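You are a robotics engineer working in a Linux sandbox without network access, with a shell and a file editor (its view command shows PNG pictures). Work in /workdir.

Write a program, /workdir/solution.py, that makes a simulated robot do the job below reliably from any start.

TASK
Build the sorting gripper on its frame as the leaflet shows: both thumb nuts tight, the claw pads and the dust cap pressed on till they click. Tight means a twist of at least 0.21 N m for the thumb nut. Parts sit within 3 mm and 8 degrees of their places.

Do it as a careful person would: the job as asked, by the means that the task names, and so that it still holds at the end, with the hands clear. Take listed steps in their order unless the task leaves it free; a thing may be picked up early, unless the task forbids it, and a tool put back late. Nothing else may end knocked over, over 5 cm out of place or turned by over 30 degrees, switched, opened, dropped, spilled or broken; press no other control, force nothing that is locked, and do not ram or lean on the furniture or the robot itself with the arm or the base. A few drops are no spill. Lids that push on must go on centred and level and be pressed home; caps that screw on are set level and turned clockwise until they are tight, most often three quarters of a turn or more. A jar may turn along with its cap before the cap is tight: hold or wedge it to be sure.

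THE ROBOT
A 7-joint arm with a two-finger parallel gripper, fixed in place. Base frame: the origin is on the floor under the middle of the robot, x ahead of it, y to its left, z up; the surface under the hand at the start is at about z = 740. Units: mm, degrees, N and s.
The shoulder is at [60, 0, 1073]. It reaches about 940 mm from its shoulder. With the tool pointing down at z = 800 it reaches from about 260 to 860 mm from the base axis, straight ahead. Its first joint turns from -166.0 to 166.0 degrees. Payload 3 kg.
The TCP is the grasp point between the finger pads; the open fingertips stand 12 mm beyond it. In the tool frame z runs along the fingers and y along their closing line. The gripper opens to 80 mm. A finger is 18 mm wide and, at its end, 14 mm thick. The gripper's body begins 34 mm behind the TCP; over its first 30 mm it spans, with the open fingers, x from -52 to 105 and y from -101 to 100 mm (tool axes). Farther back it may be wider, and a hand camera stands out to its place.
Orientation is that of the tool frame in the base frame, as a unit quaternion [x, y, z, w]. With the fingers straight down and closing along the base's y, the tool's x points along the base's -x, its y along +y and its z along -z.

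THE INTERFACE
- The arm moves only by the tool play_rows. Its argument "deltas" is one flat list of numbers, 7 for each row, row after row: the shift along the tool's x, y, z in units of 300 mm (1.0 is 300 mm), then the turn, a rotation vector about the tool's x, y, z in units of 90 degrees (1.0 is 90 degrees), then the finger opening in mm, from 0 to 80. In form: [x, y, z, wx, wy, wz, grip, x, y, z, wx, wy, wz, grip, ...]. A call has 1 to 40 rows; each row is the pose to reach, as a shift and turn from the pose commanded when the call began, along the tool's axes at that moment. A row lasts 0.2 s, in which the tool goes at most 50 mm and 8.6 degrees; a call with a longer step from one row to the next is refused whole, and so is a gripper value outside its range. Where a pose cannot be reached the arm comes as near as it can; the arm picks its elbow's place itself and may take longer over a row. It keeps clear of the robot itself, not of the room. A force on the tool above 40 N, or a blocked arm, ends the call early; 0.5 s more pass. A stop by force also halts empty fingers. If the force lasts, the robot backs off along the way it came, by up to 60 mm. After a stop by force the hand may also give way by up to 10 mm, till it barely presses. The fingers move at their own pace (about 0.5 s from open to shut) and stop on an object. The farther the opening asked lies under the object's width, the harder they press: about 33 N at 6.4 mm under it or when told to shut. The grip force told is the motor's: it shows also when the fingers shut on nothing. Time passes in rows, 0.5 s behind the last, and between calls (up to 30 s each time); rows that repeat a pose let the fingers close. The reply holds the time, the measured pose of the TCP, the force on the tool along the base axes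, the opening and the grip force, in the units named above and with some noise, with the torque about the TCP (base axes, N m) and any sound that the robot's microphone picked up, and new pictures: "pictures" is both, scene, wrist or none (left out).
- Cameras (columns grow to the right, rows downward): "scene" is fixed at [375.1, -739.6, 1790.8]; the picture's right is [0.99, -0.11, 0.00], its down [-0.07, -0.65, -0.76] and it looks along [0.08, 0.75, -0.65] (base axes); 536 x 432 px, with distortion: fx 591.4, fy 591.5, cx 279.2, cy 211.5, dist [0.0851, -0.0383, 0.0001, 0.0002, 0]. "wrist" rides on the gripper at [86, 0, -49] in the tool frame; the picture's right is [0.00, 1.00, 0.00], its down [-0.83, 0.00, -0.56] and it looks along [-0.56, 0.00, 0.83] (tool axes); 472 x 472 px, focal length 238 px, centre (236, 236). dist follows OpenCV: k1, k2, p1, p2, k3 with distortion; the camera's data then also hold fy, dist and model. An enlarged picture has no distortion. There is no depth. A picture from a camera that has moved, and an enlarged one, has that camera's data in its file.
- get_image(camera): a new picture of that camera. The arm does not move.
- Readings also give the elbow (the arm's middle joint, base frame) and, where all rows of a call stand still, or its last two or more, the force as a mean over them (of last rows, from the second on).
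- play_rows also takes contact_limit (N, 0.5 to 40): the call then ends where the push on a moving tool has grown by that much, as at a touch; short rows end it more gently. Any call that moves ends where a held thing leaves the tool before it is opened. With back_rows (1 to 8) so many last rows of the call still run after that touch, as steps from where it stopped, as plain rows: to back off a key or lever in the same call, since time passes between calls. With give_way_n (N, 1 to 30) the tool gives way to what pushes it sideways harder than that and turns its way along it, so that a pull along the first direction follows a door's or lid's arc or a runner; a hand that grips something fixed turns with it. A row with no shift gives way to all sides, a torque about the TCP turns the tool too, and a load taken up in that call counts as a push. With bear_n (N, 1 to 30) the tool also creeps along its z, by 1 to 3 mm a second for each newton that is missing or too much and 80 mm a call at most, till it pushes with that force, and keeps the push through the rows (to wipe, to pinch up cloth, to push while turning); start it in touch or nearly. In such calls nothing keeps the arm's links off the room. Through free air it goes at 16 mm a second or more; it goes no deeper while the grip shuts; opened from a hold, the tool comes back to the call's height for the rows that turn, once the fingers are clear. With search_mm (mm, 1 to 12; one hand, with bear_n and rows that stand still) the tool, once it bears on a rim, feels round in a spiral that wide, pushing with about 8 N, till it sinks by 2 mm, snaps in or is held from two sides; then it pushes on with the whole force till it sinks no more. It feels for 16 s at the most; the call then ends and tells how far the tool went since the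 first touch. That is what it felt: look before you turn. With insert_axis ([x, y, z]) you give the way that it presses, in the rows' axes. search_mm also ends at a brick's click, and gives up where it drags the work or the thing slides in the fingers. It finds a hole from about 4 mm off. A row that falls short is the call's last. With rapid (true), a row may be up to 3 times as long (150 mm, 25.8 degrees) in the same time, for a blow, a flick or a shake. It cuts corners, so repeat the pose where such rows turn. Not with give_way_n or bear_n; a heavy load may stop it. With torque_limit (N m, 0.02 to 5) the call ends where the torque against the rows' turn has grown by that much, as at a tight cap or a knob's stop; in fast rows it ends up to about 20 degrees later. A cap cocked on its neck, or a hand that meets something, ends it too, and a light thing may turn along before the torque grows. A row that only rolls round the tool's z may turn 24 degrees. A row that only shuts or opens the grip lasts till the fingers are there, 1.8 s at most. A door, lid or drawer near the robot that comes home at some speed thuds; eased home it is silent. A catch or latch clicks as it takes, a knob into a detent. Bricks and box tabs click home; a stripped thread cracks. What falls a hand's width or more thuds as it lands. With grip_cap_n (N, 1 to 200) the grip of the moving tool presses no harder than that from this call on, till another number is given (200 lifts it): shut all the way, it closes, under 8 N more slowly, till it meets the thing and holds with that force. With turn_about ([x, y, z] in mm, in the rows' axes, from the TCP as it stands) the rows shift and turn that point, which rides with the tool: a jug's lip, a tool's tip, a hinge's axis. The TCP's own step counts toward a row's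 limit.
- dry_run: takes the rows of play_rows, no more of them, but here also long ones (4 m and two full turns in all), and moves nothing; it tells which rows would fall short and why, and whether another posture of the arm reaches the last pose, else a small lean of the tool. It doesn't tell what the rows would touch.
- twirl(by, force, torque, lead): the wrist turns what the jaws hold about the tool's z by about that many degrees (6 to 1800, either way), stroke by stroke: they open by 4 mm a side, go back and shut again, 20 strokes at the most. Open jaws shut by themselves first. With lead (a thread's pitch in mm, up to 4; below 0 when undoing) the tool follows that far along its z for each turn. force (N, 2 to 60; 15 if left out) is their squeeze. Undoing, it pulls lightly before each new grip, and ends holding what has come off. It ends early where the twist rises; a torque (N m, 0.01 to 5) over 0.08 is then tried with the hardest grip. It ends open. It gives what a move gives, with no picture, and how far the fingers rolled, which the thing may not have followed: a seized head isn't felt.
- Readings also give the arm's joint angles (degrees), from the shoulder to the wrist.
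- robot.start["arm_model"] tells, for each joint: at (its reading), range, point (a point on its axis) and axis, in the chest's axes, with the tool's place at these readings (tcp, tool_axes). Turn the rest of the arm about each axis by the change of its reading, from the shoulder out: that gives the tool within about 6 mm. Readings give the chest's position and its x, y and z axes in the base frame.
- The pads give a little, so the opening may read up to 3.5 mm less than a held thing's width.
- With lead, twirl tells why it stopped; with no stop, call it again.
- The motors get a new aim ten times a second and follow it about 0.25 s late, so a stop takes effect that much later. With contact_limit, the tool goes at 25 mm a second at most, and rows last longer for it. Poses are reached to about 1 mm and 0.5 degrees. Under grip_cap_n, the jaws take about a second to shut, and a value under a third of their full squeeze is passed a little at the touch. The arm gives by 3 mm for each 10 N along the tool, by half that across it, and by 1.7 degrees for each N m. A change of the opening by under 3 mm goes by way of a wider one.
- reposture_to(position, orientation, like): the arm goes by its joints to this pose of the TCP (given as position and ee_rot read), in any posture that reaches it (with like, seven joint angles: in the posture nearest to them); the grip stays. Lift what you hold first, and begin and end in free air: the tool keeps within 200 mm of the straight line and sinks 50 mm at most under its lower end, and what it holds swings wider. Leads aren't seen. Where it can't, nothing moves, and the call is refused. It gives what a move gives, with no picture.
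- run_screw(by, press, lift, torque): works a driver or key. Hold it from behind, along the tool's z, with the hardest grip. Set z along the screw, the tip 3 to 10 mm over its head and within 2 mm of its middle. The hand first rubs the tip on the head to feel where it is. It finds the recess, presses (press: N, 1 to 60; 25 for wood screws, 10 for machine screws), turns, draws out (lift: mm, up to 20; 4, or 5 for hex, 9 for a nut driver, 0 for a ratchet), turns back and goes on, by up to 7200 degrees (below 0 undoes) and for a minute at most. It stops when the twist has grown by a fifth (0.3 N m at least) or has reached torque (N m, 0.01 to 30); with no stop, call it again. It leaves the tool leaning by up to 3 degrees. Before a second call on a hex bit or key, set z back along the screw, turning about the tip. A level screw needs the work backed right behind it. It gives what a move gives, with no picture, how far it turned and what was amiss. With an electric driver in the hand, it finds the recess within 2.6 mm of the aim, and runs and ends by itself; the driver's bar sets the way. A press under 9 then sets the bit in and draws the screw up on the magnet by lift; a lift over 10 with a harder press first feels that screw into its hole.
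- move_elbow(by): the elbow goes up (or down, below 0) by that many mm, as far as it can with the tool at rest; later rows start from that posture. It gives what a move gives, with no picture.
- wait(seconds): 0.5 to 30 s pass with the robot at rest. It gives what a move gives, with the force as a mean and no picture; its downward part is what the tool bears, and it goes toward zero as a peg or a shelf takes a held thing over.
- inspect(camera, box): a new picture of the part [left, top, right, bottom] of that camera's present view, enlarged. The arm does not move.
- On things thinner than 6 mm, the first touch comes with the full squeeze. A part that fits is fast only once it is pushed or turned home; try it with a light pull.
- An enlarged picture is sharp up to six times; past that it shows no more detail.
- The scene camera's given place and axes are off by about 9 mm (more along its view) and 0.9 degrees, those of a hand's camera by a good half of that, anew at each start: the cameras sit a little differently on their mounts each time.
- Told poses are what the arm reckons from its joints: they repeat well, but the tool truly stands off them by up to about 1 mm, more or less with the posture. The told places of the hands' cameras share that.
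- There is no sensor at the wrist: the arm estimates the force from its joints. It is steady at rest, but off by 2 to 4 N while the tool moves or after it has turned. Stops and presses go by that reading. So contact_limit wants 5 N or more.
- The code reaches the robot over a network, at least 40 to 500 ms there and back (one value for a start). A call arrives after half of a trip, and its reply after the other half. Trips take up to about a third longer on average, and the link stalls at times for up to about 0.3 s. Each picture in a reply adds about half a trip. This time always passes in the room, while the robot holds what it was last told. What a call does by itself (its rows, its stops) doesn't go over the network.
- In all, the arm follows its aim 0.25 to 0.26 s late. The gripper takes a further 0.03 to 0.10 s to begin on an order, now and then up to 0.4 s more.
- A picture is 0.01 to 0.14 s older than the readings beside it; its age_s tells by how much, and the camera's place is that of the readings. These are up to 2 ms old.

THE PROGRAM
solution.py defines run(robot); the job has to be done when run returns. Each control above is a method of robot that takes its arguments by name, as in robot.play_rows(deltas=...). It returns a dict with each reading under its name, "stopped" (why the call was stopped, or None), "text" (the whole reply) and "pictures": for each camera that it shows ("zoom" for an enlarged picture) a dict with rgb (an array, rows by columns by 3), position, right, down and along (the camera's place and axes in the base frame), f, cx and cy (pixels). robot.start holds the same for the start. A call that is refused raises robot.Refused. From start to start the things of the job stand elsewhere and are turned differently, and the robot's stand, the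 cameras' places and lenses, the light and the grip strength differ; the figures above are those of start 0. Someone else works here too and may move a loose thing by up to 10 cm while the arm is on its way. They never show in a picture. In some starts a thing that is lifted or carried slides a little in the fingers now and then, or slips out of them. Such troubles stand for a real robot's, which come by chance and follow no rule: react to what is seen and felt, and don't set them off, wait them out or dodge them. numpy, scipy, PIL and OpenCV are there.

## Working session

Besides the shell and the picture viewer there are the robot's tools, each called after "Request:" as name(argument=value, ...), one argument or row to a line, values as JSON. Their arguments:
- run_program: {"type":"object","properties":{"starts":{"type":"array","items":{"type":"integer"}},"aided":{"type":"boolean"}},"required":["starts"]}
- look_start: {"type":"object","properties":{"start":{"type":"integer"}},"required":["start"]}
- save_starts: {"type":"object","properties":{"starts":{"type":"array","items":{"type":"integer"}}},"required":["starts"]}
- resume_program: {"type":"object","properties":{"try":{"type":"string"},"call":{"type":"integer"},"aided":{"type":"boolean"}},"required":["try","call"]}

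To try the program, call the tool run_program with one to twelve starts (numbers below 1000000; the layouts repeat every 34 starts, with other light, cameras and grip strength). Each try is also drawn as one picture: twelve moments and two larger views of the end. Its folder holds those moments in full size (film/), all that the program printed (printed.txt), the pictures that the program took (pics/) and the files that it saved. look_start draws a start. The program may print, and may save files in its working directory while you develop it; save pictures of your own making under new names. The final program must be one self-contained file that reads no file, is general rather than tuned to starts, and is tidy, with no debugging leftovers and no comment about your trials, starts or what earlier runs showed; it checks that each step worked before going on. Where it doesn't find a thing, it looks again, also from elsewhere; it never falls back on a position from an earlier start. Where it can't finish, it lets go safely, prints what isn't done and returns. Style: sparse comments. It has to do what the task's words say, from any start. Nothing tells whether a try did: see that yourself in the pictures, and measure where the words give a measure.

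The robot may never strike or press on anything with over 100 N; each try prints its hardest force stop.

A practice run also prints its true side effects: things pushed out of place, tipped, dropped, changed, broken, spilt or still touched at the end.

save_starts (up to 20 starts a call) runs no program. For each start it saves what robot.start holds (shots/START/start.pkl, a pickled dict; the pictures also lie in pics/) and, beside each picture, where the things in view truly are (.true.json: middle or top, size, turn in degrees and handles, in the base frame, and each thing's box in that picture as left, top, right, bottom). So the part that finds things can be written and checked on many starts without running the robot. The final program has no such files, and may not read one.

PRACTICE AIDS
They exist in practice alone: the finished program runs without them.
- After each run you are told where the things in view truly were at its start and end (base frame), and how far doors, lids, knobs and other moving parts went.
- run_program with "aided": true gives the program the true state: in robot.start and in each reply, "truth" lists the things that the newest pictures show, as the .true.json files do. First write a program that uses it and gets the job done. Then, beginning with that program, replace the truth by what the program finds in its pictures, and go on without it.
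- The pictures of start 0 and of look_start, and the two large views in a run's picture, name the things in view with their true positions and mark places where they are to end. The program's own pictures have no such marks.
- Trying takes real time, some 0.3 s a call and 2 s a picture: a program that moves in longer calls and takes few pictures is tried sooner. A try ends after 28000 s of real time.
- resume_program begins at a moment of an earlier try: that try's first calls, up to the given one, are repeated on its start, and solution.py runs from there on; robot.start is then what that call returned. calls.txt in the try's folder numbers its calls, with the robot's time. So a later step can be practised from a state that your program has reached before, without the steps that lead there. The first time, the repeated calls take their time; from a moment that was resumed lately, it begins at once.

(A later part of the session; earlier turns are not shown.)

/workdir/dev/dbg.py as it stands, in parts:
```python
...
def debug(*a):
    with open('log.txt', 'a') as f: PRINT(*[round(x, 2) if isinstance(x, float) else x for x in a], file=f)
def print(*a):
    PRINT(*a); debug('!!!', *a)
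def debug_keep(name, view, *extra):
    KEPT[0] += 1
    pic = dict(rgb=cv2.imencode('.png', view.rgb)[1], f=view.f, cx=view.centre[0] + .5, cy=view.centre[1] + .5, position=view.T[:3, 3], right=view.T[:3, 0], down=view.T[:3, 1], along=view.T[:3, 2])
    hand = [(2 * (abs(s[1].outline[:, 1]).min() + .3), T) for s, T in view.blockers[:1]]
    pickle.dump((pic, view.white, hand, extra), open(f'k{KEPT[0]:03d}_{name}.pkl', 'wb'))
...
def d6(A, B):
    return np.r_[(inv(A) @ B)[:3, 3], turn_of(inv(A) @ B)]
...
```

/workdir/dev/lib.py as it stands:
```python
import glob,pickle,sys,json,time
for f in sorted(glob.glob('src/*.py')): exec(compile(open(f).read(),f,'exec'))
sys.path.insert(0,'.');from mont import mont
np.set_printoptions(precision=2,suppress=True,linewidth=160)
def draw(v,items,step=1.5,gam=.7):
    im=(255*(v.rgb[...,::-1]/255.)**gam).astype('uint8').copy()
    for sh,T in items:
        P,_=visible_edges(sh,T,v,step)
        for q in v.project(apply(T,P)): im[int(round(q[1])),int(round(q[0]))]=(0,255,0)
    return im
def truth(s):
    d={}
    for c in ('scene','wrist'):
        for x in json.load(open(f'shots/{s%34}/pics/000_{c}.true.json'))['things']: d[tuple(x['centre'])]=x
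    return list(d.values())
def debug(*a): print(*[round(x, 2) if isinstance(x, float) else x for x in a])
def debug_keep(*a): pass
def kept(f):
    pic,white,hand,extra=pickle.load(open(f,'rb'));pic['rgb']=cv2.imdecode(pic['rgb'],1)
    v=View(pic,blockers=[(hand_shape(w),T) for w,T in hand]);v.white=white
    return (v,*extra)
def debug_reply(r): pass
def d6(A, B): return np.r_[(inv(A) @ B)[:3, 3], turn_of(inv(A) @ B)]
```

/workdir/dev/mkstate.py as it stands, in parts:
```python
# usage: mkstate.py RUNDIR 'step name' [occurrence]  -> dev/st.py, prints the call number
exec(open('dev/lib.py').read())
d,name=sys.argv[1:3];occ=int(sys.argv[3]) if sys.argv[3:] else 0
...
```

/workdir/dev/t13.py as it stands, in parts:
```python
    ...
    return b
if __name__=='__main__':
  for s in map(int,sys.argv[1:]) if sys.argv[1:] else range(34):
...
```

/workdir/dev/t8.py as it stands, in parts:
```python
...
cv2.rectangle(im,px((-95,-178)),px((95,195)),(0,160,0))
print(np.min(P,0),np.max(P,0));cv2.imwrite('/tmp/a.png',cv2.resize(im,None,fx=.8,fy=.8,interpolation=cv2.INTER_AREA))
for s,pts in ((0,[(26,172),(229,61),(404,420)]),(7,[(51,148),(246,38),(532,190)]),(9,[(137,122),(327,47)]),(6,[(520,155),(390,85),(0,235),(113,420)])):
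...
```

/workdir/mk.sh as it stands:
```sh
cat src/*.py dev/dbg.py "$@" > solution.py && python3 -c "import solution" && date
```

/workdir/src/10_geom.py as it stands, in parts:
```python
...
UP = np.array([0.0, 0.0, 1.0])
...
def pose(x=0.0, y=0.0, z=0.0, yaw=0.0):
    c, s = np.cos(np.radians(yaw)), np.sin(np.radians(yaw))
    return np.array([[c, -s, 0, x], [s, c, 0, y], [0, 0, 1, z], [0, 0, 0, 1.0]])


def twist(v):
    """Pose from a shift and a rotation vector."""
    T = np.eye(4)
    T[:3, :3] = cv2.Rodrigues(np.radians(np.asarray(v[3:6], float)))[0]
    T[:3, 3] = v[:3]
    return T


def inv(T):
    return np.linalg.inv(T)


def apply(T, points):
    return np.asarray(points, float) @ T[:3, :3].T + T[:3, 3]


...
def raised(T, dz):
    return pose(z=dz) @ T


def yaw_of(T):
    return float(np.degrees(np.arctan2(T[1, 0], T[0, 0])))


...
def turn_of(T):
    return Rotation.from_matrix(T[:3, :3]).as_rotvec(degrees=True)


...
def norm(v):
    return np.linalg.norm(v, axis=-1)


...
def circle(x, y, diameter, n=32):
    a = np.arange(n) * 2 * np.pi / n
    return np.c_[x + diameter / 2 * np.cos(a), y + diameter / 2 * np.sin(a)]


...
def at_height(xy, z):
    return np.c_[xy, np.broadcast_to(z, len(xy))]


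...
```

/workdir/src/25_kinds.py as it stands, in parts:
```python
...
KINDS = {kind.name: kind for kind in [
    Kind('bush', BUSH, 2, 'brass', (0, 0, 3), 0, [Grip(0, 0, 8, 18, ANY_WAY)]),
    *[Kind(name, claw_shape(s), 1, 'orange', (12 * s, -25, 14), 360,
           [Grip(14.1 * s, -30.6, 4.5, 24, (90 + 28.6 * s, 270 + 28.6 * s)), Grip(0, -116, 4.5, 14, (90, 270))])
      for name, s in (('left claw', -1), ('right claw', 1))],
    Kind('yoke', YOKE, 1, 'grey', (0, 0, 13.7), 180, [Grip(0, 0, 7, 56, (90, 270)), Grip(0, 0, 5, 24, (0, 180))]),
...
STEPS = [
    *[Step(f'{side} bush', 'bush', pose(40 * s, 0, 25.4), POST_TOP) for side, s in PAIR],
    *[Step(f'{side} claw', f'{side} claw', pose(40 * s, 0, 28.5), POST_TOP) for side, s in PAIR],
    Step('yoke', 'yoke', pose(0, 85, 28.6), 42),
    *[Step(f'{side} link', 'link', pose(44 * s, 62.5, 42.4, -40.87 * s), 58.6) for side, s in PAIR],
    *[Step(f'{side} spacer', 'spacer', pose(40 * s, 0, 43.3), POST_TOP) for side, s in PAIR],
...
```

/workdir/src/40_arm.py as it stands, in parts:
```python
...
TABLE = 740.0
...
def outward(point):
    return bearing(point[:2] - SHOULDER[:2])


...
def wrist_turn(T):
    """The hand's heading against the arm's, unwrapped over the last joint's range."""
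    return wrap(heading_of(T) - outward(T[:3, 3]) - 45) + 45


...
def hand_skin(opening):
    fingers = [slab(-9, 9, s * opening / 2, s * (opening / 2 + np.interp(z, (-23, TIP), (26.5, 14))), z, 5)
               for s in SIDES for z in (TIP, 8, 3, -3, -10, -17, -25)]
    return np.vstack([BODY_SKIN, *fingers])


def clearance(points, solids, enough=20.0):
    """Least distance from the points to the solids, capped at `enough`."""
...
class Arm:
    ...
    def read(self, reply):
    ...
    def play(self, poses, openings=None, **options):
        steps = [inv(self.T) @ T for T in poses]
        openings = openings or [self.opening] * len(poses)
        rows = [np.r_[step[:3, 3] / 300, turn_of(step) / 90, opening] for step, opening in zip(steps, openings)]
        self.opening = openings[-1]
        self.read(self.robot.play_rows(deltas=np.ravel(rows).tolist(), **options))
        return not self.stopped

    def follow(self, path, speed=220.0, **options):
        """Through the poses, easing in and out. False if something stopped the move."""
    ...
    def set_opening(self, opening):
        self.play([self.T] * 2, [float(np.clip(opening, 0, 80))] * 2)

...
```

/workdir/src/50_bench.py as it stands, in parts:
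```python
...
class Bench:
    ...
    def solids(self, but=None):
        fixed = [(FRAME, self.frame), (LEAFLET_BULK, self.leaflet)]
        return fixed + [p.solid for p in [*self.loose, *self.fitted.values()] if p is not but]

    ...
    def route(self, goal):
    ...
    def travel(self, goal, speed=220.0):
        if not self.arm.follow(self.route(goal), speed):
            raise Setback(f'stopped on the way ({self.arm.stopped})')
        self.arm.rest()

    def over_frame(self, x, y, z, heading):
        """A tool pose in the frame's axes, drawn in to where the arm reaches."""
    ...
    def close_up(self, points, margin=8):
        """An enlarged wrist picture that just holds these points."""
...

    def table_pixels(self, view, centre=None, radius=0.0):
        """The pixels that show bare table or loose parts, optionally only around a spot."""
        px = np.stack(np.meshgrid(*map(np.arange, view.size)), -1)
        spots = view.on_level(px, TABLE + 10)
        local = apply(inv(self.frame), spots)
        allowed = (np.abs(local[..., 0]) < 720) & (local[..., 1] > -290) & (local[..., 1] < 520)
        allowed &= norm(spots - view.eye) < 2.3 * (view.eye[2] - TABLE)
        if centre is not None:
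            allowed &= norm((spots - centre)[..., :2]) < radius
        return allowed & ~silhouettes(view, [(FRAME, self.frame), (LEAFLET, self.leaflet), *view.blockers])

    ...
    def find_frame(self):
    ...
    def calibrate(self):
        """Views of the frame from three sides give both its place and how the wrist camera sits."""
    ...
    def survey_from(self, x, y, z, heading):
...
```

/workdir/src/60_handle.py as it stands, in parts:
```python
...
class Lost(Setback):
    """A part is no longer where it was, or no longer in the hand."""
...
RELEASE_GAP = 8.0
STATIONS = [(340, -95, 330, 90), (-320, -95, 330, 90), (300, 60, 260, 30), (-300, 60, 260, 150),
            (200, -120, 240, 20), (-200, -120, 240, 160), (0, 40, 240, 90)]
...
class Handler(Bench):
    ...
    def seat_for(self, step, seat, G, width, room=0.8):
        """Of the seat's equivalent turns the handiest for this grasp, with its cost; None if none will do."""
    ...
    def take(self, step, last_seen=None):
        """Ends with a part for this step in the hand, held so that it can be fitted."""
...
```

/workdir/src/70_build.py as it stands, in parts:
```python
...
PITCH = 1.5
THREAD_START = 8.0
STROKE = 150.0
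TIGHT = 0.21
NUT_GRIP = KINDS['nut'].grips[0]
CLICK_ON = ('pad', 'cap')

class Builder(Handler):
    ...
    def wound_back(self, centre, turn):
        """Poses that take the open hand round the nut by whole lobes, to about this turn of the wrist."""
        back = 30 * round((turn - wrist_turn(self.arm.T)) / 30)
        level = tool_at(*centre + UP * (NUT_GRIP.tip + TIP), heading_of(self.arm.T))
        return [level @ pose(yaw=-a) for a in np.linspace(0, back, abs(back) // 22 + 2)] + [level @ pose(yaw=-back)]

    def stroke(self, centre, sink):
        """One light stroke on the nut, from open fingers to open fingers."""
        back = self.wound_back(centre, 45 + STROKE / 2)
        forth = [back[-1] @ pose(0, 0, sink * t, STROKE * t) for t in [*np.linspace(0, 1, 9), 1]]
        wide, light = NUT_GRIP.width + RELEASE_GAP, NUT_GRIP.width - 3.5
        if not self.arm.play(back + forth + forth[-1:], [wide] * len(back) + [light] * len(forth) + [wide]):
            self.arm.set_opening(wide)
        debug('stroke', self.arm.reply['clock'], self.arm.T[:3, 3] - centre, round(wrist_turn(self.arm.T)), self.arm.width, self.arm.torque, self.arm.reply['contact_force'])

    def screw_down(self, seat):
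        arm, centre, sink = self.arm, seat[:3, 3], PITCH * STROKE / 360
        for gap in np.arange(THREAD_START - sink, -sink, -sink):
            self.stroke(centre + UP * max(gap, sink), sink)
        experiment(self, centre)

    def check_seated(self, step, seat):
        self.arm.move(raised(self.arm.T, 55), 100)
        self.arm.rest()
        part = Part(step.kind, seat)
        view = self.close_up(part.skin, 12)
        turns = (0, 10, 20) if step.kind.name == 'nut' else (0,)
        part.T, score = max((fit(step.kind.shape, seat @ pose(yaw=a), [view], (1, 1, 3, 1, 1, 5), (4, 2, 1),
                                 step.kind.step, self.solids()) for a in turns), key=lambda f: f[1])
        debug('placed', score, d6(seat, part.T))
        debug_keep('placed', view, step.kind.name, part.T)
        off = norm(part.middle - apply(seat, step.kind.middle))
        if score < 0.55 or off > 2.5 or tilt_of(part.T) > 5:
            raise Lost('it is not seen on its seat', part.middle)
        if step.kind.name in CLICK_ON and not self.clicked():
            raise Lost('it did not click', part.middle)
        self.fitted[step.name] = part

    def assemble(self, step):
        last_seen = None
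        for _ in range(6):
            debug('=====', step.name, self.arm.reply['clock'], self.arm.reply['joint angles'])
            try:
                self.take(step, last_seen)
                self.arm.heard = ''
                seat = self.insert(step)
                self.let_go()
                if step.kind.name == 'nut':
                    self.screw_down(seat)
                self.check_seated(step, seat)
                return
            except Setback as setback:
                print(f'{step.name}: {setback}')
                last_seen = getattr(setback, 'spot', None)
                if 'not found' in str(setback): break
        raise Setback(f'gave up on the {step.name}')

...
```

```bash
cd /workdir && cat runs/018_start34/log.txt | cut -c1-250
```

```text
idle 0.07
shut 0.02 30.5 31.6
[[ 0.5   0.9   0.9   1.3   1.8   2.    2.2   2.4   2.9   3.1   3.3   3.8   4.    4.5   4.8   5.    5.5   5.7   5.9   6.5   6.7   7.5 ]
 [-0.02 -0.06 -0.15 -0.07 -0.29 -0.17  0.06 -0.06 -0.1  -0.02 -0.03 -0.08  0.05 -0.01 -0.01 -0.16 -0.1  -0.19 -0.14 -0.15 -0.15  0.04]
 [-0.02 -0.06 -0.15 -0.07 -0.29 -0.17  0.06 -0.06 -0.1  -0.02 -0.03 -0.08  0.05 -0.01 -0.01 -0.16 -0.1  -0.19 -0.14 -0.15 -0.15  0.04]
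 [30.5  30.5  30.5  30.5  30.5  30.5  30.5  30.5  30.5  30.5  30.5  30.5  30.5  30.5  30.5  30.5  30.5  30.5  30.5  30.5  30.5  30.8 ]
 [30.5  30.5  30.5  30.5  30.5  30.5  30.5  30.5  30.5  30.5  30.5  30.5  30.5  30.5  30.5  30.5  30.5  30.5  30.5  30.5  30.5  30.8 ]
 [-1.6  -1.7  -1.6  -1.3  -1.4  -2.2  -1.6  -2.   -1.6  -1.5  -1.7  -1.5  -1.4  -1.5  -1.9  -1.8  -0.5  -1.9  -1.9  -1.7  -0.8  -1.4 ]
 [ 0.6   0.   -0.2   0.2   0.1  -0.2  -0.7  -0.4   0.   -0.3   0.    0.4   1.2   1.5   0.3   0.7   1.    0.8   2.1   0.4   0.5   1.  ]
 [-2.6  -2.5  -1.7  -2.8  -1.7  -1.3  -1.3  -1.7  -2.8  -3.   -3.4  -2.7  -2.5  -1.6  -1.7  -0.7  -2.   -2.2  -3.5  -2.6  -3.7  -2.4 ]]
idle -0.25
idle 0.01
shut 0.05 30.8 31.7
[[ 0.4   0.9   1.5   1.6   1.9   2.5   2.5   2.7   2.9   3.3   3.2   3.5   4.3   4.8   5.3   5.4   5.5   5.8   5.9   6.3   6.5   6.6 ]
 [ 0.16  0.28  0.21  0.21  0.21  0.26  0.24  0.31  0.01 -0.03 -0.01  0.03 -0.13  0.15  0.2   0.42  0.32  0.02  0.04 -0.29 -0.19  0.09]
 [ 0.17  0.27  0.33  0.3   0.25  0.23 -0.18  0.34  0.07 -0.2  -0.13 -0.1  -0.1   0.08  0.19  0.22 -0.03 -0.07 -0.02 -0.14 -0.3  -0.08]
 [30.8  30.8  30.8  30.8  31.   31.2  31.5  31.5  31.5  31.5  31.2  31.   30.8  30.8  31.   31.2  31.5  31.5  31.5  31.5  31.2  31.  ]
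 [30.8  30.8  30.8  30.8  31.   31.2  31.5  31.5  31.5  31.2  31.   31.   30.8  30.8  31.   31.2  31.5  31.5  31.5  31.5  31.2  31.  ]
 [ 0.2   2.   -0.8  -1.5  -0.1   0.1  -0.4  -2.9  -3.4  -3.5  -1.9  -1.6  -0.5  -1.6  -1.1  -1.5  -0.3  -1.5  -0.5  -1.4  -1.9  -1.2 ]
 [ 2.5   4.1   2.7  -0.5   2.1   2.5   1.7   0.3   0.4  -0.8   2.    0.4   4.1  -0.6   0.9   0.7   0.8   0.3   0.7   0.5   1.5   2.1 ]
 [-0.8  -1.8  -1.7  -1.2  -3.   -1.3  -1.9  -1.8  -0.5   0.   -3.1  -2.7  -2.1  -2.2  -3.6  -2.9  -3.7  -4.   -3.2  -4.6  -4.5  -3.7 ]]
idle -0.01
release 30.8 0.11 0.0 0.0
release 30.8 0.06 0.51 0.5
release 31.0 0.02 0.1 0.0
release 31.5 0.12 0.0 0.1
release 31.5 0.23 0.21 0.0
release 31.5 0.1 0.0 0.0
release 31.2 0.01 0.0 0.1
release 31.0 -0.1 0.0 0.0
release 30.8 0.32 0.0 -0.6
release 30.8 0.33 0.47 0.5
clock: 908.1
position: [364.9, 420.2, 820.9]
ee_rot: [0.95, -0.313, 0.0, -0.001]
contact_force: [-1.3, -0.8, -2.0]
mean force: [-0.98, -0.85, -1.91]
moment: [0.13, 0.04, -0.22]
grip_width: 48.0
grip_force: 0.0
joint angles: [38.7, 21.8, 14.1, 133.1, -11.8, 26.2, -81.1]
elbow: [197.0, 135.0, 1336.9]
chest position: [0.1, 0.0, 1073.1]
chest axes: [[1.0, 0.0, 0.0], [0.0, 1.0, 0.0], [0.0, 0.0, 1.0]]
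stops so far: 1, the hardest at 40 N
fingers rolled: 1.0
strokes: 2
stopped: the twist at the wrist rose to the torque asked for
placed 0.91 [ 0.9  -0.05  1.   -0.55  0.34 -1.78]
```

```bash
cd /workdir && python3 - <<'E'
s=open('src/70_build.py').read()
a=s.index('    def stroke');b=s.index('    def check_seated')
new='''    def stroke(self, centre, sink):
        """One light stroke on the nut, from open fingers to open fingers."""
        back = self.wound_back(centre, 45 + STROKE / 2)
        forth = [back[-1] @ pose(0, 0, sink * t, STROKE * t) for t in [*np.linspace(0, 1, 9), 1]]
        openings = [NUT_OPENING] * len(back) + [0.0] * len(forth) + [NUT_OPENING]
        if not self.arm.play(back + forth + forth[-1:], openings, grip_cap_n=16):
            self.arm.set_opening(NUT_OPENING)
        debug('stroke', self.arm.reply['clock'], self.arm.T[:3, 3] - centre, round(wrist_turn(self.arm.T)), self.arm.width, self.arm.torque, self.arm.reply['contact_force'])

    def wring(self, centre):
        """Turns on slowly with a hard grip. Once the nut stands, the fingers ride over its lobes.

        Returns the twist that it then withstood, or 0 if it still turns along."""
        arm, widths, torques = self.arm, [], []
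        back = self.wound_back(centre, 75)
        arm.play(back + back[-1:], [NUT_OPENING] * len(back) + [0.0], grip_cap_n=40)
        for _ in range(15):
            widths.append(arm.width)
            torques.append(arm.torque)
            arm.play([arm.T @ pose(yaw=3.5)])
        arm.set_opening(NUT_OPENING)
        debug('wring', np.array(widths), np.array(torques), np.ptp(np.convolve(torques, [0.5, 0.5], 'valid')))
        if min(widths) < NUT_GRIP.width - 5:
            raise Lost('it is not on its post', centre)
        return np.ptp(np.convolve(torques, [0.5, 0.5], 'valid')) if np.ptp(widths[4:]) > 0.45 else 0.0

    def screw_down(self, seat, gap):
        centre, sink = seat[:3, 3], PITCH * STROKE / 360
        for left in np.arange(gap, -1.5 * sink, -sink):
            self.stroke(centre + UP * max(left, sink), sink)
        for _ in range(8):
            if self.wring(centre) > TIGHT:
                return
            self.stroke(centre + UP * sink, 0)
        raise Lost('it did not get tight', centre)

'''
s=s[:a]+new+s[b:]
s=s.replace("CLICK_ON = ('pad', 'cap')","NUT_OPENING = NUT_GRIP.width + RELEASE_GAP\nCLICK_ON = ('pad', 'cap')").replace("self.screw_down(seat)","self.screw_down(seat, THREAD_START - 0.5)")
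open('src/70_build.py','w').write(s)
s=open('src/50_bench.py').read()
s=s.replace('''    def table_pixels(''','''    def look_round(self, spot, radius, height):
        """Pictures of a spot's surroundings from up to three sides."""
        x, y, z = apply(inv(self.frame), spot)
        ahead = outward(spot) - yaw_of(self.frame)
        turns = (-70, 20, 110)[::1 if wrist_turn(self.arm.T) < 20 else -1]
        self.arm.opening, views = 80.0, []
        for turn in turns:
            places = (self.over_frame(x, y - back, max(z + height, 110), ahead + turn) for back in range(0, 300, 25))
            place = next((T for T in places if clearance(apply(T, hand_skin(80)), self.solids()) >= 20), None)
            if place is not None:
                self.travel(place)
                views.append(self.close_up(at_height(circle(*spot[:2], 2 * radius), spot[2])))
        return views

    def table_pixels(''')
open('src/50_bench.py','w').write(s)
E
cat > dev/m7.py <<'E'
# forced drops, no recovery: data for the search
def drop_one(b, step, rng):
    a=b.arm
    b.take(step)
    S=b.seat_for(step, b.frame@step.seat, inv(b.held.T), b.held.grip.width, -0.5)[0]
    path=b.route(raised(S@inv(b.held.T), step.drop+12))
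    n=int(len(path)*rng.uniform(0.35,0.97))
    a.follow(path[:max(1,n-3)],150)
    rest=path[max(1,n-3):n+2]; P=[a.T]
    for T in rest:
        k=int(norm(turn_of(inv(P[-1])@T))/8)+1; d=d6(P[-1],T); A=P[-1]
        P+=[A@twist(d*(i+1)/k) for i in range(k)]
    P=P[1:]; h=len(P)//3
    a.play(P,[0.0]*h+[b.held.grip.width+6.0]*(len(P)-h))
    spot=a.T[:3,3].copy(); fall=(a.T@b.held.T)[2,3]-TABLE; b.held=None
    spot[2]=TABLE+20
    views=b.look_round(spot,110,150)
    tr=b.robot.get_image(camera='wrist').get('truth')
    debug('drop',step.name,apply(inv(b.frame),spot),fall)
    for v in views: debug_keep('hunt',v,step.kind.name,spot,b.frame,b.leaflet,[(p.kind.name,p.T) for p in [*b.loose,*b.fitted.values()]],tr)
def run(robot):
    b=Builder(robot); rng=np.random.default_rng(int(robot.start['pictures']['scene']['f']*1000))
    b.find_frame(); b.calibrate()
    for station in STATIONS[:2]: b.survey_from(*station)
    first=rng.choice([0,3,4,5,6]); debug('first',first)
    for i,step in enumerate(STEPS):
        try:
            if i<first: b.assemble(step)
        except Setback as e: print(e)
    rest=[s for s in STEPS[first:]]
    rest.sort(key=lambda s:s.kind.radius>60)
    for step in rest:
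        try: drop_one(b,step,rng)
        except Exception as e: print(step.name,repr(e)); b.held=None
E
sh mk.sh dev/m7.py
```

```text
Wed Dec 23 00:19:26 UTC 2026
```

Request:
run_program(
  starts=[3,4,9,10],
  aided=true,
)

```text
start 3: the program ran to its end; ended at 814 s after 371 calls; force stops 0; side effects: none; picture: runs/019_start3/film.png
truly, at the start (base frame, mm): flanged bush middle [343.0, 288.0, 749.0], turned 153.0 degrees; left claw middle [494.0, 229.0, 755.0], turned -86.0 degrees; drive link middle [447.0, -470.0, 745.0], turned 78.0 degrees; post spacer middle [325.0, 413.0, 749.0], turned 65.0 degrees; flanged bush middle [676.0, -399.0, 749.0], turned -55.0 degrees; right claw middle [523.0, -119.0, 755.0], turned -82.0 degrees; drive link middle [531.0, -221.0, 745.0], turned -3.0 degrees; post spacer middle [565.0, 318.0, 749.0], turned -75.0 degrees; drive yoke middle [518.0, -354.0, 755.0], turned -13.0 degrees; cover plate middle [497.0, 514.0, 754.0], turned 101.0 degrees; claw pad middle [597.0, -386.0, 749.0], turned 6.0 degrees; thumb nut middle [604.0, -310.0, 748.0], turned -165.0 degrees; claw pad middle [345.0, -122.0, 749.0], turned 95.0 degrees; thumb nut middle [782.0, -204.0, 748.0], turned -163.0 degrees; dust cap middle [368.0, -170.0, 748.0], turned 96.0 degrees
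truly, at the end (base frame, mm): flanged bush middle [505.0, 10.0, 775.0], turned 92.0 degrees; left claw middle [445.0, 102.0, 784.0], turned -90.0 degrees; drive link middle [506.0, -239.0, 745.0], turned 149.0 degrees; flanged bush middle [505.0, 90.0, 775.0], turned -65.0 degrees; right claw middle [444.0, -2.0, 784.0], turned -90.0 degrees; drive link middle [545.0, 70.0, 775.0], turned -112.0 degrees; post spacer middle [377.0, 189.0, 751.0], turned 175.0 degrees; drive yoke middle [557.0, -147.0, 755.0], turned 38.0 degrees; cover plate middle [419.0, 36.0, 801.0], turned -90.0 degrees; claw pad middle [516.0, -247.0, 759.0], turned 30.0 degrees; thumb nut middle [484.0, -140.0, 748.0], turned -120.0 degrees; claw pad middle [388.0, -185.0, 749.0], turned -104.0 degrees; thumb nut middle [543.0, -86.0, 748.0], turned -126.0 degrees; leaflet middle [854.0, 160.0, 873.0], turned -78.0 degrees
solution.py:591: RuntimeWarning: invalid value encountered in arcsin
  pitch = max(np.arcsin(wrist[2] / d) - bend - 0.212, -1.0, np.arcsin(z[2]) + 0.15)

start 4: the program ran to its end; ended at 612 s after 328 calls; force stops 0; side effects: none; picture: runs/019_start4/film.png
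truly, at the start (base frame, mm): flanged bush middle [324.0, 234.0, 749.0], turned 127.0 degrees; left claw middle [609.0, 322.0, 755.0], turned 86.0 degrees; drive link middle [668.0, -289.0, 745.0], turned 164.0 degrees; post spacer middle [374.0, 239.0, 749.0], turned 94.0 degrees; flanged bush middle [677.0, -34.0, 749.0], turned 17.0 degrees; right claw middle [488.0, -89.0, 755.0], turned -103.0 degrees; drive link middle [350.0, -295.0, 745.0], turned 173.0 degrees; post spacer middle [605.0, 508.0, 749.0], turned -4.0 degrees; drive yoke middle [542.0, -204.0, 755.0], turned -31.0 degrees; cover plate middle [364.0, 551.0, 754.0], turned -53.0 degrees; claw pad middle [510.0, -289.0, 749.0], turned 175.0 degrees; thumb nut middle [442.0, -205.0, 748.0], turned 56.0 degrees; claw pad middle [394.0, -378.0, 749.0], turned 64.0 degrees; thumb nut middle [651.0, -91.0, 748.0], turned 61.0 degrees; dust cap middle [701.0, -143.0, 748.0], turned -167.0 degrees
truly, at the end (base frame, mm): left claw middle [444.0, 153.0, 784.0], turned -90.0 degrees; drive link middle [583.0, -28.0, 745.0], turned -161.0 degrees; post spacer middle [481.0, 161.0, 791.0], turned 37.0 degrees; flanged bush middle [504.0, 60.0, 775.0], turned -3.0 degrees; right claw middle [373.0, -7.0, 761.0], turned -83.0 degrees; drive link middle [510.0, -35.0, 745.0], turned -143.0 degrees; drive yoke middle [529.0, -181.0, 750.0], turned -18.0 degrees; cover plate middle [315.0, 300.0, 754.0], turned -61.0 degrees; thumb nut middle [412.0, 111.0, 756.0], turned -179.0 degrees; dust cap middle [619.0, -107.0, 748.0], turned -169.0 degrees

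start 9: the program ran to its end; ended at 528 s after 305 calls; force stops 0; side effects: spacer right on the floor; pad right on the floor; picture: runs/019_start9/film.png
truly, at the start (base frame, mm): flanged bush middle [90.0, 634.0, 749.0], turned -54.0 degrees; left claw middle [243.0, 598.0, 755.0], turned 168.0 degrees; drive link middle [739.0, 97.0, 745.0], turned -110.0 degrees; post spacer middle [10.0, 580.0, 749.0], turned -63.0 degrees; flanged bush middle [715.0, 344.0, 749.0], turned 44.0 degrees; right claw middle [517.0, 366.0, 755.0], turned -49.0 degrees; drive link middle [839.0, 295.0, 745.0], turned 152.0 degrees; post spacer middle [122.0, 488.0, 749.0], turned 168.0 degrees; drive yoke middle [542.0, 265.0, 755.0], turned 157.0 degrees; cover plate middle [156.0, 812.0, 754.0], turned -73.0 degrees; claw pad middle [485.0, 223.0, 749.0], turned -9.0 degrees; thumb nut middle [650.0, 357.0, 748.0], turned 16.0 degrees; claw pad middle [416.0, 213.0, 749.0], turned 48.0 degrees; thumb nut middle [687.0, 412.0, 748.0], turned 59.0 degrees; dust cap middle [685.0, 277.0, 748.0], turned -116.0 degrees
truly, at the end (base frame, mm): left claw middle [313.0, 458.0, 784.0], turned -45.0 degrees; drive link middle [562.0, 437.0, 745.0], turned -99.0 degrees; post spacer middle [291.0, 294.0, 749.0], turned -83.0 degrees; right claw middle [387.0, 383.0, 784.0], turned -45.0 degrees; drive link middle [649.0, 384.0, 745.0], turned -177.0 degrees; post spacer middle [196.0, 340.0, 9.0], turned 138.0 degrees; drive yoke middle [452.0, 523.0, 784.0], turned 135.0 degrees; cover plate middle [157.0, 812.0, 754.0], turned -73.0 degrees; claw pad middle [402.0, 192.0, 749.0], turned -11.0 degrees; thumb nut middle [650.0, 358.0, 748.0], turned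 16.0 degrees; thumb nut middle [687.0, 412.0, 748.0], turned 59.0 degrees; dust cap middle [432.0, 496.0, 774.0], turned 57.0 degrees
left nut Lost('the fingers met something beside it')
right nut Lost('the fingers met something beside it')
cover Lost('the fingers missed it')

start 10: the program ran to its end; ended at 478 s after 273 calls; force stops 0; side effects: none; picture: runs/019_start10/film.png
truly, at the start (base frame, mm): flanged bush middle [720.0, 241.0, 749.0], turned -147.0 degrees; left claw middle [423.0, 270.0, 755.0], turned -47.0 degrees; drive link middle [619.0, -229.0, 745.0], turned 101.0 degrees; post spacer middle [630.0, 321.0, 749.0], turned 165.0 degrees; flanged bush middle [708.0, -314.0, 749.0], turned -44.0 degrees; right claw middle [539.0, -77.0, 755.0], turned -90.0 degrees; drive link middle [414.0, -330.0, 745.0], turned 89.0 degrees; post spacer middle [783.0, 371.0, 749.0], turned 179.0 degrees; drive yoke middle [709.0, -146.0, 755.0], turned -178.0 degrees; cover plate middle [459.0, 503.0, 754.0], turned 160.0 degrees; claw pad middle [802.0, -207.0, 749.0], turned 15.0 degrees; thumb nut middle [552.0, -186.0, 748.0], turned -159.0 degrees; claw pad middle [678.0, -229.0, 749.0], turned 88.0 degrees; thumb nut middle [439.0, -210.0, 748.0], turned 35.0 degrees; dust cap middle [522.0, -19.0, 748.0], turned 14.0 degrees; leaflet middle [897.0, 112.0, 873.0], turned -99.0 degrees
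truly, at the end (base frame, mm): flanged bush middle [620.0, 294.0, 749.0], turned 160.0 degrees; left claw middle [359.0, 217.0, 755.0], turned -48.0 degrees; drive link middle [617.0, -107.0, 755.0], turned 120.0 degrees; post spacer middle [627.0, 330.0, 749.0], turned 175.0 degrees; flanged bush middle [703.0, -322.0, 749.0], turned -49.0 degrees; right claw middle [539.0, -77.0, 755.0], turned -90.0 degrees; drive link middle [395.0, -405.0, 745.0], turned 83.0 degrees; post spacer middle [779.0, 368.0, 749.0], turned 178.0 degrees; drive yoke middle [657.0, -23.0, 756.0], turned 90.0 degrees; cover plate middle [336.0, 255.0, 765.0], turned 62.0 degrees; claw pad middle [537.0, -44.0, 749.0], turned 132.0 degrees; thumb nut middle [474.0, 28.0, 756.0], turned -72.0 degrees; claw pad middle [510.0, 17.0, 757.0], turned 87.0 degrees; thumb nut middle [507.0, 54.0, 756.0], turned 150.0 degrees; dust cap middle [589.0, 23.0, 774.0], turned -11.0 degrees
right link Lost('it is not where it was')
left spacer Lost('it is not where it was')
right spacer Lost('it slipped out of the fingers')
right claw Lost('the fingers met something beside it')
```

```bash
cd /workdir && for s in 3 4 9 10; do echo == $s; grep -E '^drop|!!!|first' runs/019_start$s/log.txt; done; grep -B6 '!!!' runs/019_start9/log.txt | cut -c1-150;  grep -B5 '!!!' runs/019_start10/log.txt | cut -c1-150; cat > dev/t18.py <<'E'
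exec(open('dev/lib.py').read())
def cases(d):
    out=[]
    for f in sorted(glob.glob(d+'/k*_hunt.pkl')):
        v,*e=kept(f)
        if out and np.allclose(out[-1][2],e[1]): out[-1][0].append(v)
        else: out.append([[v],*e])
    return out
if __name__=='__main__':
    cs=cases(sys.argv[1]);ims=[]
    print(cs[0][-1][0])
    for views,name,spot,F,L,parts,tr in cs:
        im=cv2.resize(views[len(views)//2].rgb[...,::-1],(400,400),interpolation=cv2.INTER_AREA).copy()
        cv2.putText(im,name,(5,20),0,.6,(0,0,255),2);ims.append(im)
    while len(ims)%4: ims.append(ims[0]*0)
    cv2.imwrite('/tmp/a.png',np.vstack([np.hstack(ims[i:i+4]) for i in range(0,len(ims),4)]))
E
python3 dev/t18.py runs/019_start4
```

```text
== 3
first 4
drop yoke [147.94  56.88  20.  ] 79.6
drop left link [-44.23  62.84  20.  ] 83.7
drop right link [242.31  10.02  20.  ] 96.5
drop left spacer [ -16.62 -121.66   20.  ] 90.7
drop right spacer [ 41.61 -88.47  20.  ] 90.1
drop left nut [103.49  -6.1   20.  ] 62.5
drop right nut [144.05 -41.39  20.  ] 71.7
drop cap [12.35  1.84 20.  ] 89.2
drop left pad [  38.   -117.75   20.  ] 84.8
drop right pad [251.94 -14.15  20.  ] 84.4
drop cover [  8.37 -36.94  20.  ] 89.9
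== 4
first 3
drop yoke [176.77  57.57  20.  ] 78.1
drop left link [-7.05 70.77 20.  ] 95.6
drop right link [90.6  33.28 20.  ] 67.1
drop left spacer [-40.27  -0.07  20.  ] 103.0
drop right spacer [ 48.   -58.77  20.  ] 89.6
drop left nut [-24.01 -52.05  20.  ] 90.79
drop right nut [ 50.52 -79.97  20.  ] 90.8
drop cap [154.32 104.85  20.  ] 56.2
drop left pad [ 148.47 -121.16   20.  ] 50.9
drop right pad [ 229.77 -121.27   20.  ] 50.7
drop right claw [  62.95 -109.05   20.  ] 91.65
drop cover [-148.87 -177.79   20.  ] 61.81
== 9
first 5
   ~ 194.9 ['the tool went since the first touch: [0.6, 0.9, -14.6]', 'stopped in row 5: it sank and bears again, or is held from two sides'] [-1.3, -1.6, 1.5]
drop left link [190.7  105.42  20.  ] 95.4
drop right link [43.41 62.55 20.  ] 70.6
drop left spacer [ -33.45 -197.34   20.  ] 77.1
drop right spacer [  51.48 -130.73   20.  ] 90.4
!!! left nut Lost('the fingers met something beside it')
!!! right nut Lost('the fingers met something beside it')
drop cap [  0.96 162.32  20.  ] 88.2
drop left pad [  62.35 -221.41   20.  ] 50.7
drop right pad [ 142.63 -194.66   20.  ] 47.3
!!! cover Lost('the fingers missed it')
== 10
first 0
drop left bush [-74.08  55.23  20.  ] 115.7
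drop right bush [262.05  91.18  20.  ] 115.3
drop yoke [37.15 94.95 20.  ] 79.5
drop left link [149.23  63.27  20.  ] 54.5
!!! right link Lost('it is not where it was')
!!! left spacer Lost('it is not where it was')
!!! right spacer Lost('it slipped out of the fingers')
drop left nut [ 28.02 -79.64  20.  ] 81.8
drop right nut [39.78  0.55 20.  ] 91.2
drop cap [51.34 77.44 20.  ] 114.5
drop left pad [ 40.73 -73.95  20.  ] 55.0
drop right pad [ 80.03 -69.88  20.  ] 56.7
drop left claw [ -97.13 -148.45   20.  ] 59.44
!!! right claw Lost('the fingers met something beside it')
drop cover [-100.03 -151.95   20.  ] 68.02
table 0.95 1.0 [-0.6   0.12  0.    0.    0.    5.5 ]
grip 22.4 27.5 [-0.02  0.33  0.5   0.29 -0.19 -0.14]
drop right spacer [  51.48 -130.73   20.  ] 90.4
table 0.83 1.0 [ 0.26  0.5   0.    0.    0.   -1.  ]
   ~ 412.2 ['stopped in row 2: touch'] [-0.6, -0.6, -0.4]
   ~ 413.5 ['stopped in row 2: touch'] [-0.2, -0.9, 2.0]
!!! left nut Lost('the fingers met something beside it')
table 0.82 1.0 [-0.14 -0.12  0.    0.    0.    0.06]
!!! right nut Lost('the fingers met something beside it')
--
table 0.8 0.88 [ 0.39 -0.41  0.    0.    0.   -0.14]
grip 28.6 26.9 [-0.4  -0.37 -0.3  -0.08  0.09  0.34]
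drop right pad [ 142.63 -194.66   20.  ] 47.3
fetch -17 0 817.72
table 0.83 1.0 [0.03 0.06 0.   0.   0.   0.16]
grip 54.1 27.2 [ 0.15 -0.24 -0.87  0.13 -0.02  0.27]
!!! cover Lost('the fingers missed it')
drop yoke [37.15 94.95 20.  ] 79.5
table 0.87 1.0 [-0.05 -0.16  0.    0.    0.   -0.5 ]
grip 17.0 38.5 [-0.18 -0.86  0.4  -0.18  0.15 -0.35]
drop left link [149.23  63.27  20.  ] 54.5
table 0.06 0.08 [-0.43 -0.62  0.    0.    0.   -0.3 ]
!!! right link Lost('it is not where it was')
table 0.2 0.61 [-0.67 -0.6   0.    0.    0.    0.77]
!!! left spacer Lost('it is not where it was')
fetch -10 0 813.01
table 0.9 1.0 [-0.47  0.29  0.    0.    0.    6.57]
grip 20.6 39.3 [ 1.05  0.03  0.51 -0.19 -0.31 -0.04]
!!! right spacer Lost('it slipped out of the fingers')
--
grip 23.5 38.5 [-0.18 -0.46  0.4  -0.2  -0.26 -0.05]
drop left claw [ -97.13 -148.45   20.  ] 59.44
table 0.78 0.89 [ 0.3   0.04  0.    0.    0.   -0.01]
   ~ 439.2 ['stopped in row 6: touch'] [-1.1, -1.8, 1.4]
   ~ 440.3 ['stopped in row 2: touch'] [1.1, 0.6, 0.3]
!!! right claw Lost('the fingers met something beside it')
{'name': 'flanged bush', 'centre': [505.0, 140.0, 775.0], 'size': [32.0, 32.0, 18.0], 'yaw': 71.0, 'tilt': 0, 'foot_top_z': [766.0, 784.0]}
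```

View /tmp/a.png

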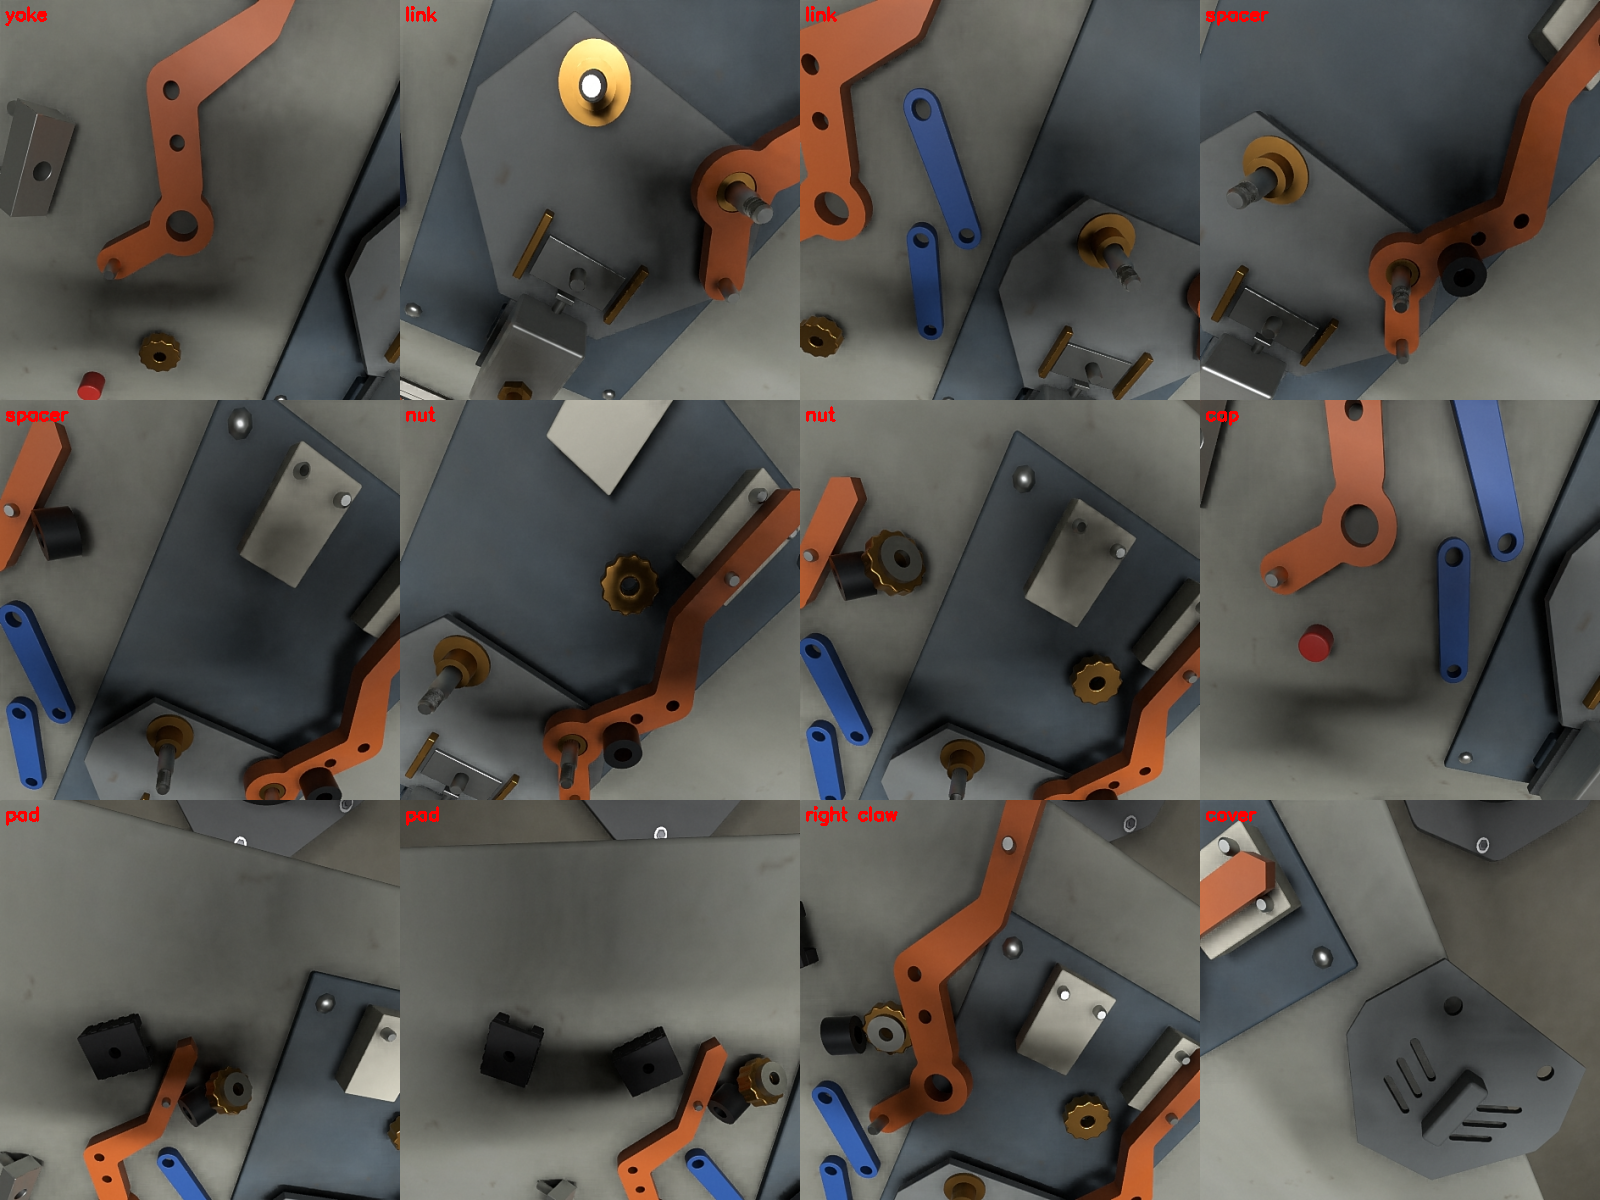

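```bash
cd /workdir && cat > dev/t19.py <<'E'
exec(open('dev/t18.py').read().split("if __name__")[0])
def target(c,earlier):
    views,name,spot,F,L,parts,tr=c
    k=KINDS[name]
    known=[apply(T,k.middle) for n,T in parts if n==name]+earlier
    t=[x for x in tr if (x['name'].endswith(name) or x['name'].startswith(name)) and all(norm(x['centre']-m)>6 for m in known)]
    return min(t,key=lambda x:norm(x['centre']-spot),default=None)
if __name__=='__main__':
  for s in (3,4,9,10):
    e=[]
    for i,c in enumerate(cases(f'runs/019_start{s}')):
        t=target(c,e)
        if t: e.append(np.array(t['centre']))
        print(s,i,c[1],apply(inv(c[3]),c[2])[:2].round(),t and (apply(inv(c[3]),t['centre']).round(),t['tilt'],round(norm((t['centre']-c[2])[:2]))),[v.size[0] for v in c[0]],[round(v.f) for v in c[0]])
E
python3 dev/t19.py;  python3 dev/t18.py runs/019_start3 >/dev/null; grep -n -B3 -A1 "slipped" runs/019_start10/log.txt
```

```text
3 0 yoke [148.  57.] (array([197.,  50.,  15.]), 0, 49) [np.int64(472), np.int64(472), np.int64(472)] [408, 411, 411]
3 1 link [-44.  63.] (array([-20.,  39.,  35.]), 90, 33) [np.int64(472), np.int64(472), np.int64(472)] [411, 408, 411]
3 2 link [242.  10.] (array([288.,  -2.,   5.]), 0, 48) [np.int64(472), np.int64(472), np.int64(472)] [408, 408, 411]
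3 3 spacer [ -17. -122.] (array([-141., -128.,   11.]), 90, 124) [np.int64(472), np.int64(472), np.int64(472)] [408, 411, 411]
3 4 spacer [ 42. -88.] (array([  7., -93.,  19.]), 90, 35) [np.int64(472), np.int64(472), np.int64(472)] [408, 411, 408]
3 5 nut [103.  -6.] (array([136.,  36.,   8.]), 0, 53) [np.int64(472), np.int64(472), np.int64(472)] [408, 411, 411]
3 6 nut [144. -41.] (array([189., -23.,   8.]), 0, 49) [np.int64(472), np.int64(472), np.int64(472)] [408, 408, 408]
3 7 cap [12.  2.] (array([ 14., -53.,  16.]), 180, 55) [np.int64(472), np.int64(472), np.int64(472)] [411, 408, 411]
3 8 pad [  38. -118.] (array([ 233., -119.,    9.]), 180, 196) [np.int64(472), np.int64(472), np.int64(472)] [411, 411, 411]
3 9 pad [252. -14.] (array([296.,   8.,  19.]), 0, 50) [np.int64(472), np.int64(472), np.int64(472)] [411, 411, 411]
3 10 cover [  8. -37.] (array([ 13., -87.,  61.]), 3, 50) [np.int64(472), np.int64(472), np.int64(472)] [411, 411, 411]
4 0 yoke [177.  58.] (array([281.,  24.,  10.]), 119, 109) [np.int64(472), np.int64(472), np.int64(472)] [402, 402, 402]
4 1 link [-7. 71.] (array([128.,  77.,   5.]), 180, 135) [np.int64(472), np.int64(472), np.int64(472)] [399, 402, 402]
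4 2 link [91. 33.] (array([135.,   4.,   5.]), 0, 53) [np.int64(472), np.int64(472), np.int64(472)] [402, 402, 402]
4 3 spacer [-40.  -0.] (array([-61., -25.,  51.]), 3, 32) [np.int64(472), np.int64(472), np.int64(472)] [399, 399, 402]
4 4 spacer [ 48. -59.] (array([143., -82.,  14.]), 121, 97) [np.int64(472), np.int64(472), np.int64(472)] [402, 402, 399]
4 5 nut [-24. -52.] (array([-11., -94.,  16.]), 0, 44) [np.int64(472), np.int64(472), np.int64(472)] [402, 402, 399]
4 6 nut [ 51. -80.] (array([ 124., -100.,   17.]), 133, 76) [np.int64(472), np.int64(472), np.int64(472)] [399, 399, 399]
4 7 cap [154. 105.] (array([207., 114.,   8.]), 0, 53) [np.int64(472), np.int64(472), np.int64(472)] [399, 399, 399]
4 8 pad [ 148. -121.] (array([ 200., -113.,    9.]), 0, 52) [np.int64(472), np.int64(472), np.int64(472)] [399, 402, 402]
4 9 pad [ 230. -121.] (array([ 286., -122.,    9.]), 0, 56) [np.int64(472), np.int64(472), np.int64(472)] [402, 399, 402]
4 10 right claw [  63. -109.] (array([ 107., -133.,   21.]), 12, 50) [np.int64(472), np.int64(472), np.int64(472)] [399, 402, 402]
4 11 cover [-149. -178.] (array([-200., -191.,   14.]), 0, 53) [np.int64(472), np.int64(472), np.int64(472)] [399, 399, 402]
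9 0 link [191. 105.] (array([238., 123.,   5.]), 0, 50) [np.int64(472), np.int64(472), np.int64(472)] [399, 405, 399]
9 1 link [43. 63.] (array([139., 101.,   5.]), 0, 103) [np.int64(472), np.int64(472), np.int64(472)] [399, 399, 402]
9 2 spacer [ -33. -197.] (array([ -53., -226., -731.]), 0, 35) [np.int64(472), np.int64(472), np.int64(472)] [399, 399, 399]
9 3 spacer [  51. -131.] (array([  47., -192.,    9.]), 180, 61) [np.int64(472), np.int64(472), np.int64(472)] [402, 402, 399]
9 4 cap [  1. 162.] (array([ 5., 51., 34.]), 0, 111) [np.int64(472), np.int64(472), np.int64(472)] [402, 399, 402]
9 5 pad [  62. -221.] (array([-1178.,  -622.,  -731.]), 180, 1303) [np.int64(472), np.int64(472), np.int64(472)] [402, 399, 399]
9 6 pad [ 143. -195.] (array([ 198., -186.,    9.]), 0, 56) [np.int64(472), np.int64(472), np.int64(472)] [402, 402, 399]
10 0 bush [-74.  55.] (array([-194.,   65.,    9.]), 180, 120) [np.int64(472), np.int64(472), np.int64(472)] [411, 411, 411]
10 1 bush [262.  91.] (array([422., 148.,   9.]), 0, 170) [np.int64(472), np.int64(472), np.int64(472)] [408, 411, 408]
10 2 yoke [37. 95.] (array([123., 102.,  16.]), 90, 87) [np.int64(472), np.int64(472), np.int64(472)] [411, 411, 411]
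10 3 link [149.  63.] (array([207.,  62.,  15.]), 19, 58) [np.int64(472), np.int64(472), np.int64(472)] [408, 411, 408]
10 4 nut [ 28. -80.] (array([ 72., -81.,  16.]), 0, 44) [np.int64(472), np.int64(472), np.int64(472)] [411, 408, 408]
10 5 nut [40.  1.] (array([ 46., -48.,  16.]), 0, 49) [np.int64(472), np.int64(472), np.int64(472)] [408, 408, 411]
10 6 cap [51. 77.] (array([77., 34., 34.]), 0, 50) [np.int64(472), np.int64(472), np.int64(472)] [411, 408, 411]
10 7 pad [ 41. -74.] (array([ 85., -44.,  17.]), 0, 54) [np.int64(472), np.int64(472), np.int64(472)] [408, 411, 411]
10 8 pad [ 80. -70.] (array([144., -18.,   9.]), 180, 83) [np.int64(472), np.int64(472), np.int64(472)] [411, 414, 411]
10 9 left claw [ -97. -148.] (array([-117., -196.,   15.]), 0, 51) [np.int64(472), np.int64(472), np.int64(472)] [408, 408, 411]
10 10 cover [-100. -152.] (array([-155., -219.,   25.]), 12, 86) [np.int64(472), np.int64(472), np.int64(472)] [411, 411, 411]
23-fetch -10 0 813.01
24-table 0.9 1.0 [-0.47  0.29  0.    0.    0.    6.57]
25-grip 20.6 39.3 [ 1.05  0.03  0.51 -0.19 -0.31 -0.04]
26:!!! right spacer Lost('it slipped out of the fingers')
27-table 0.9 1.0 [-0.78  0.13  0.    0.    0.    0.68]
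```

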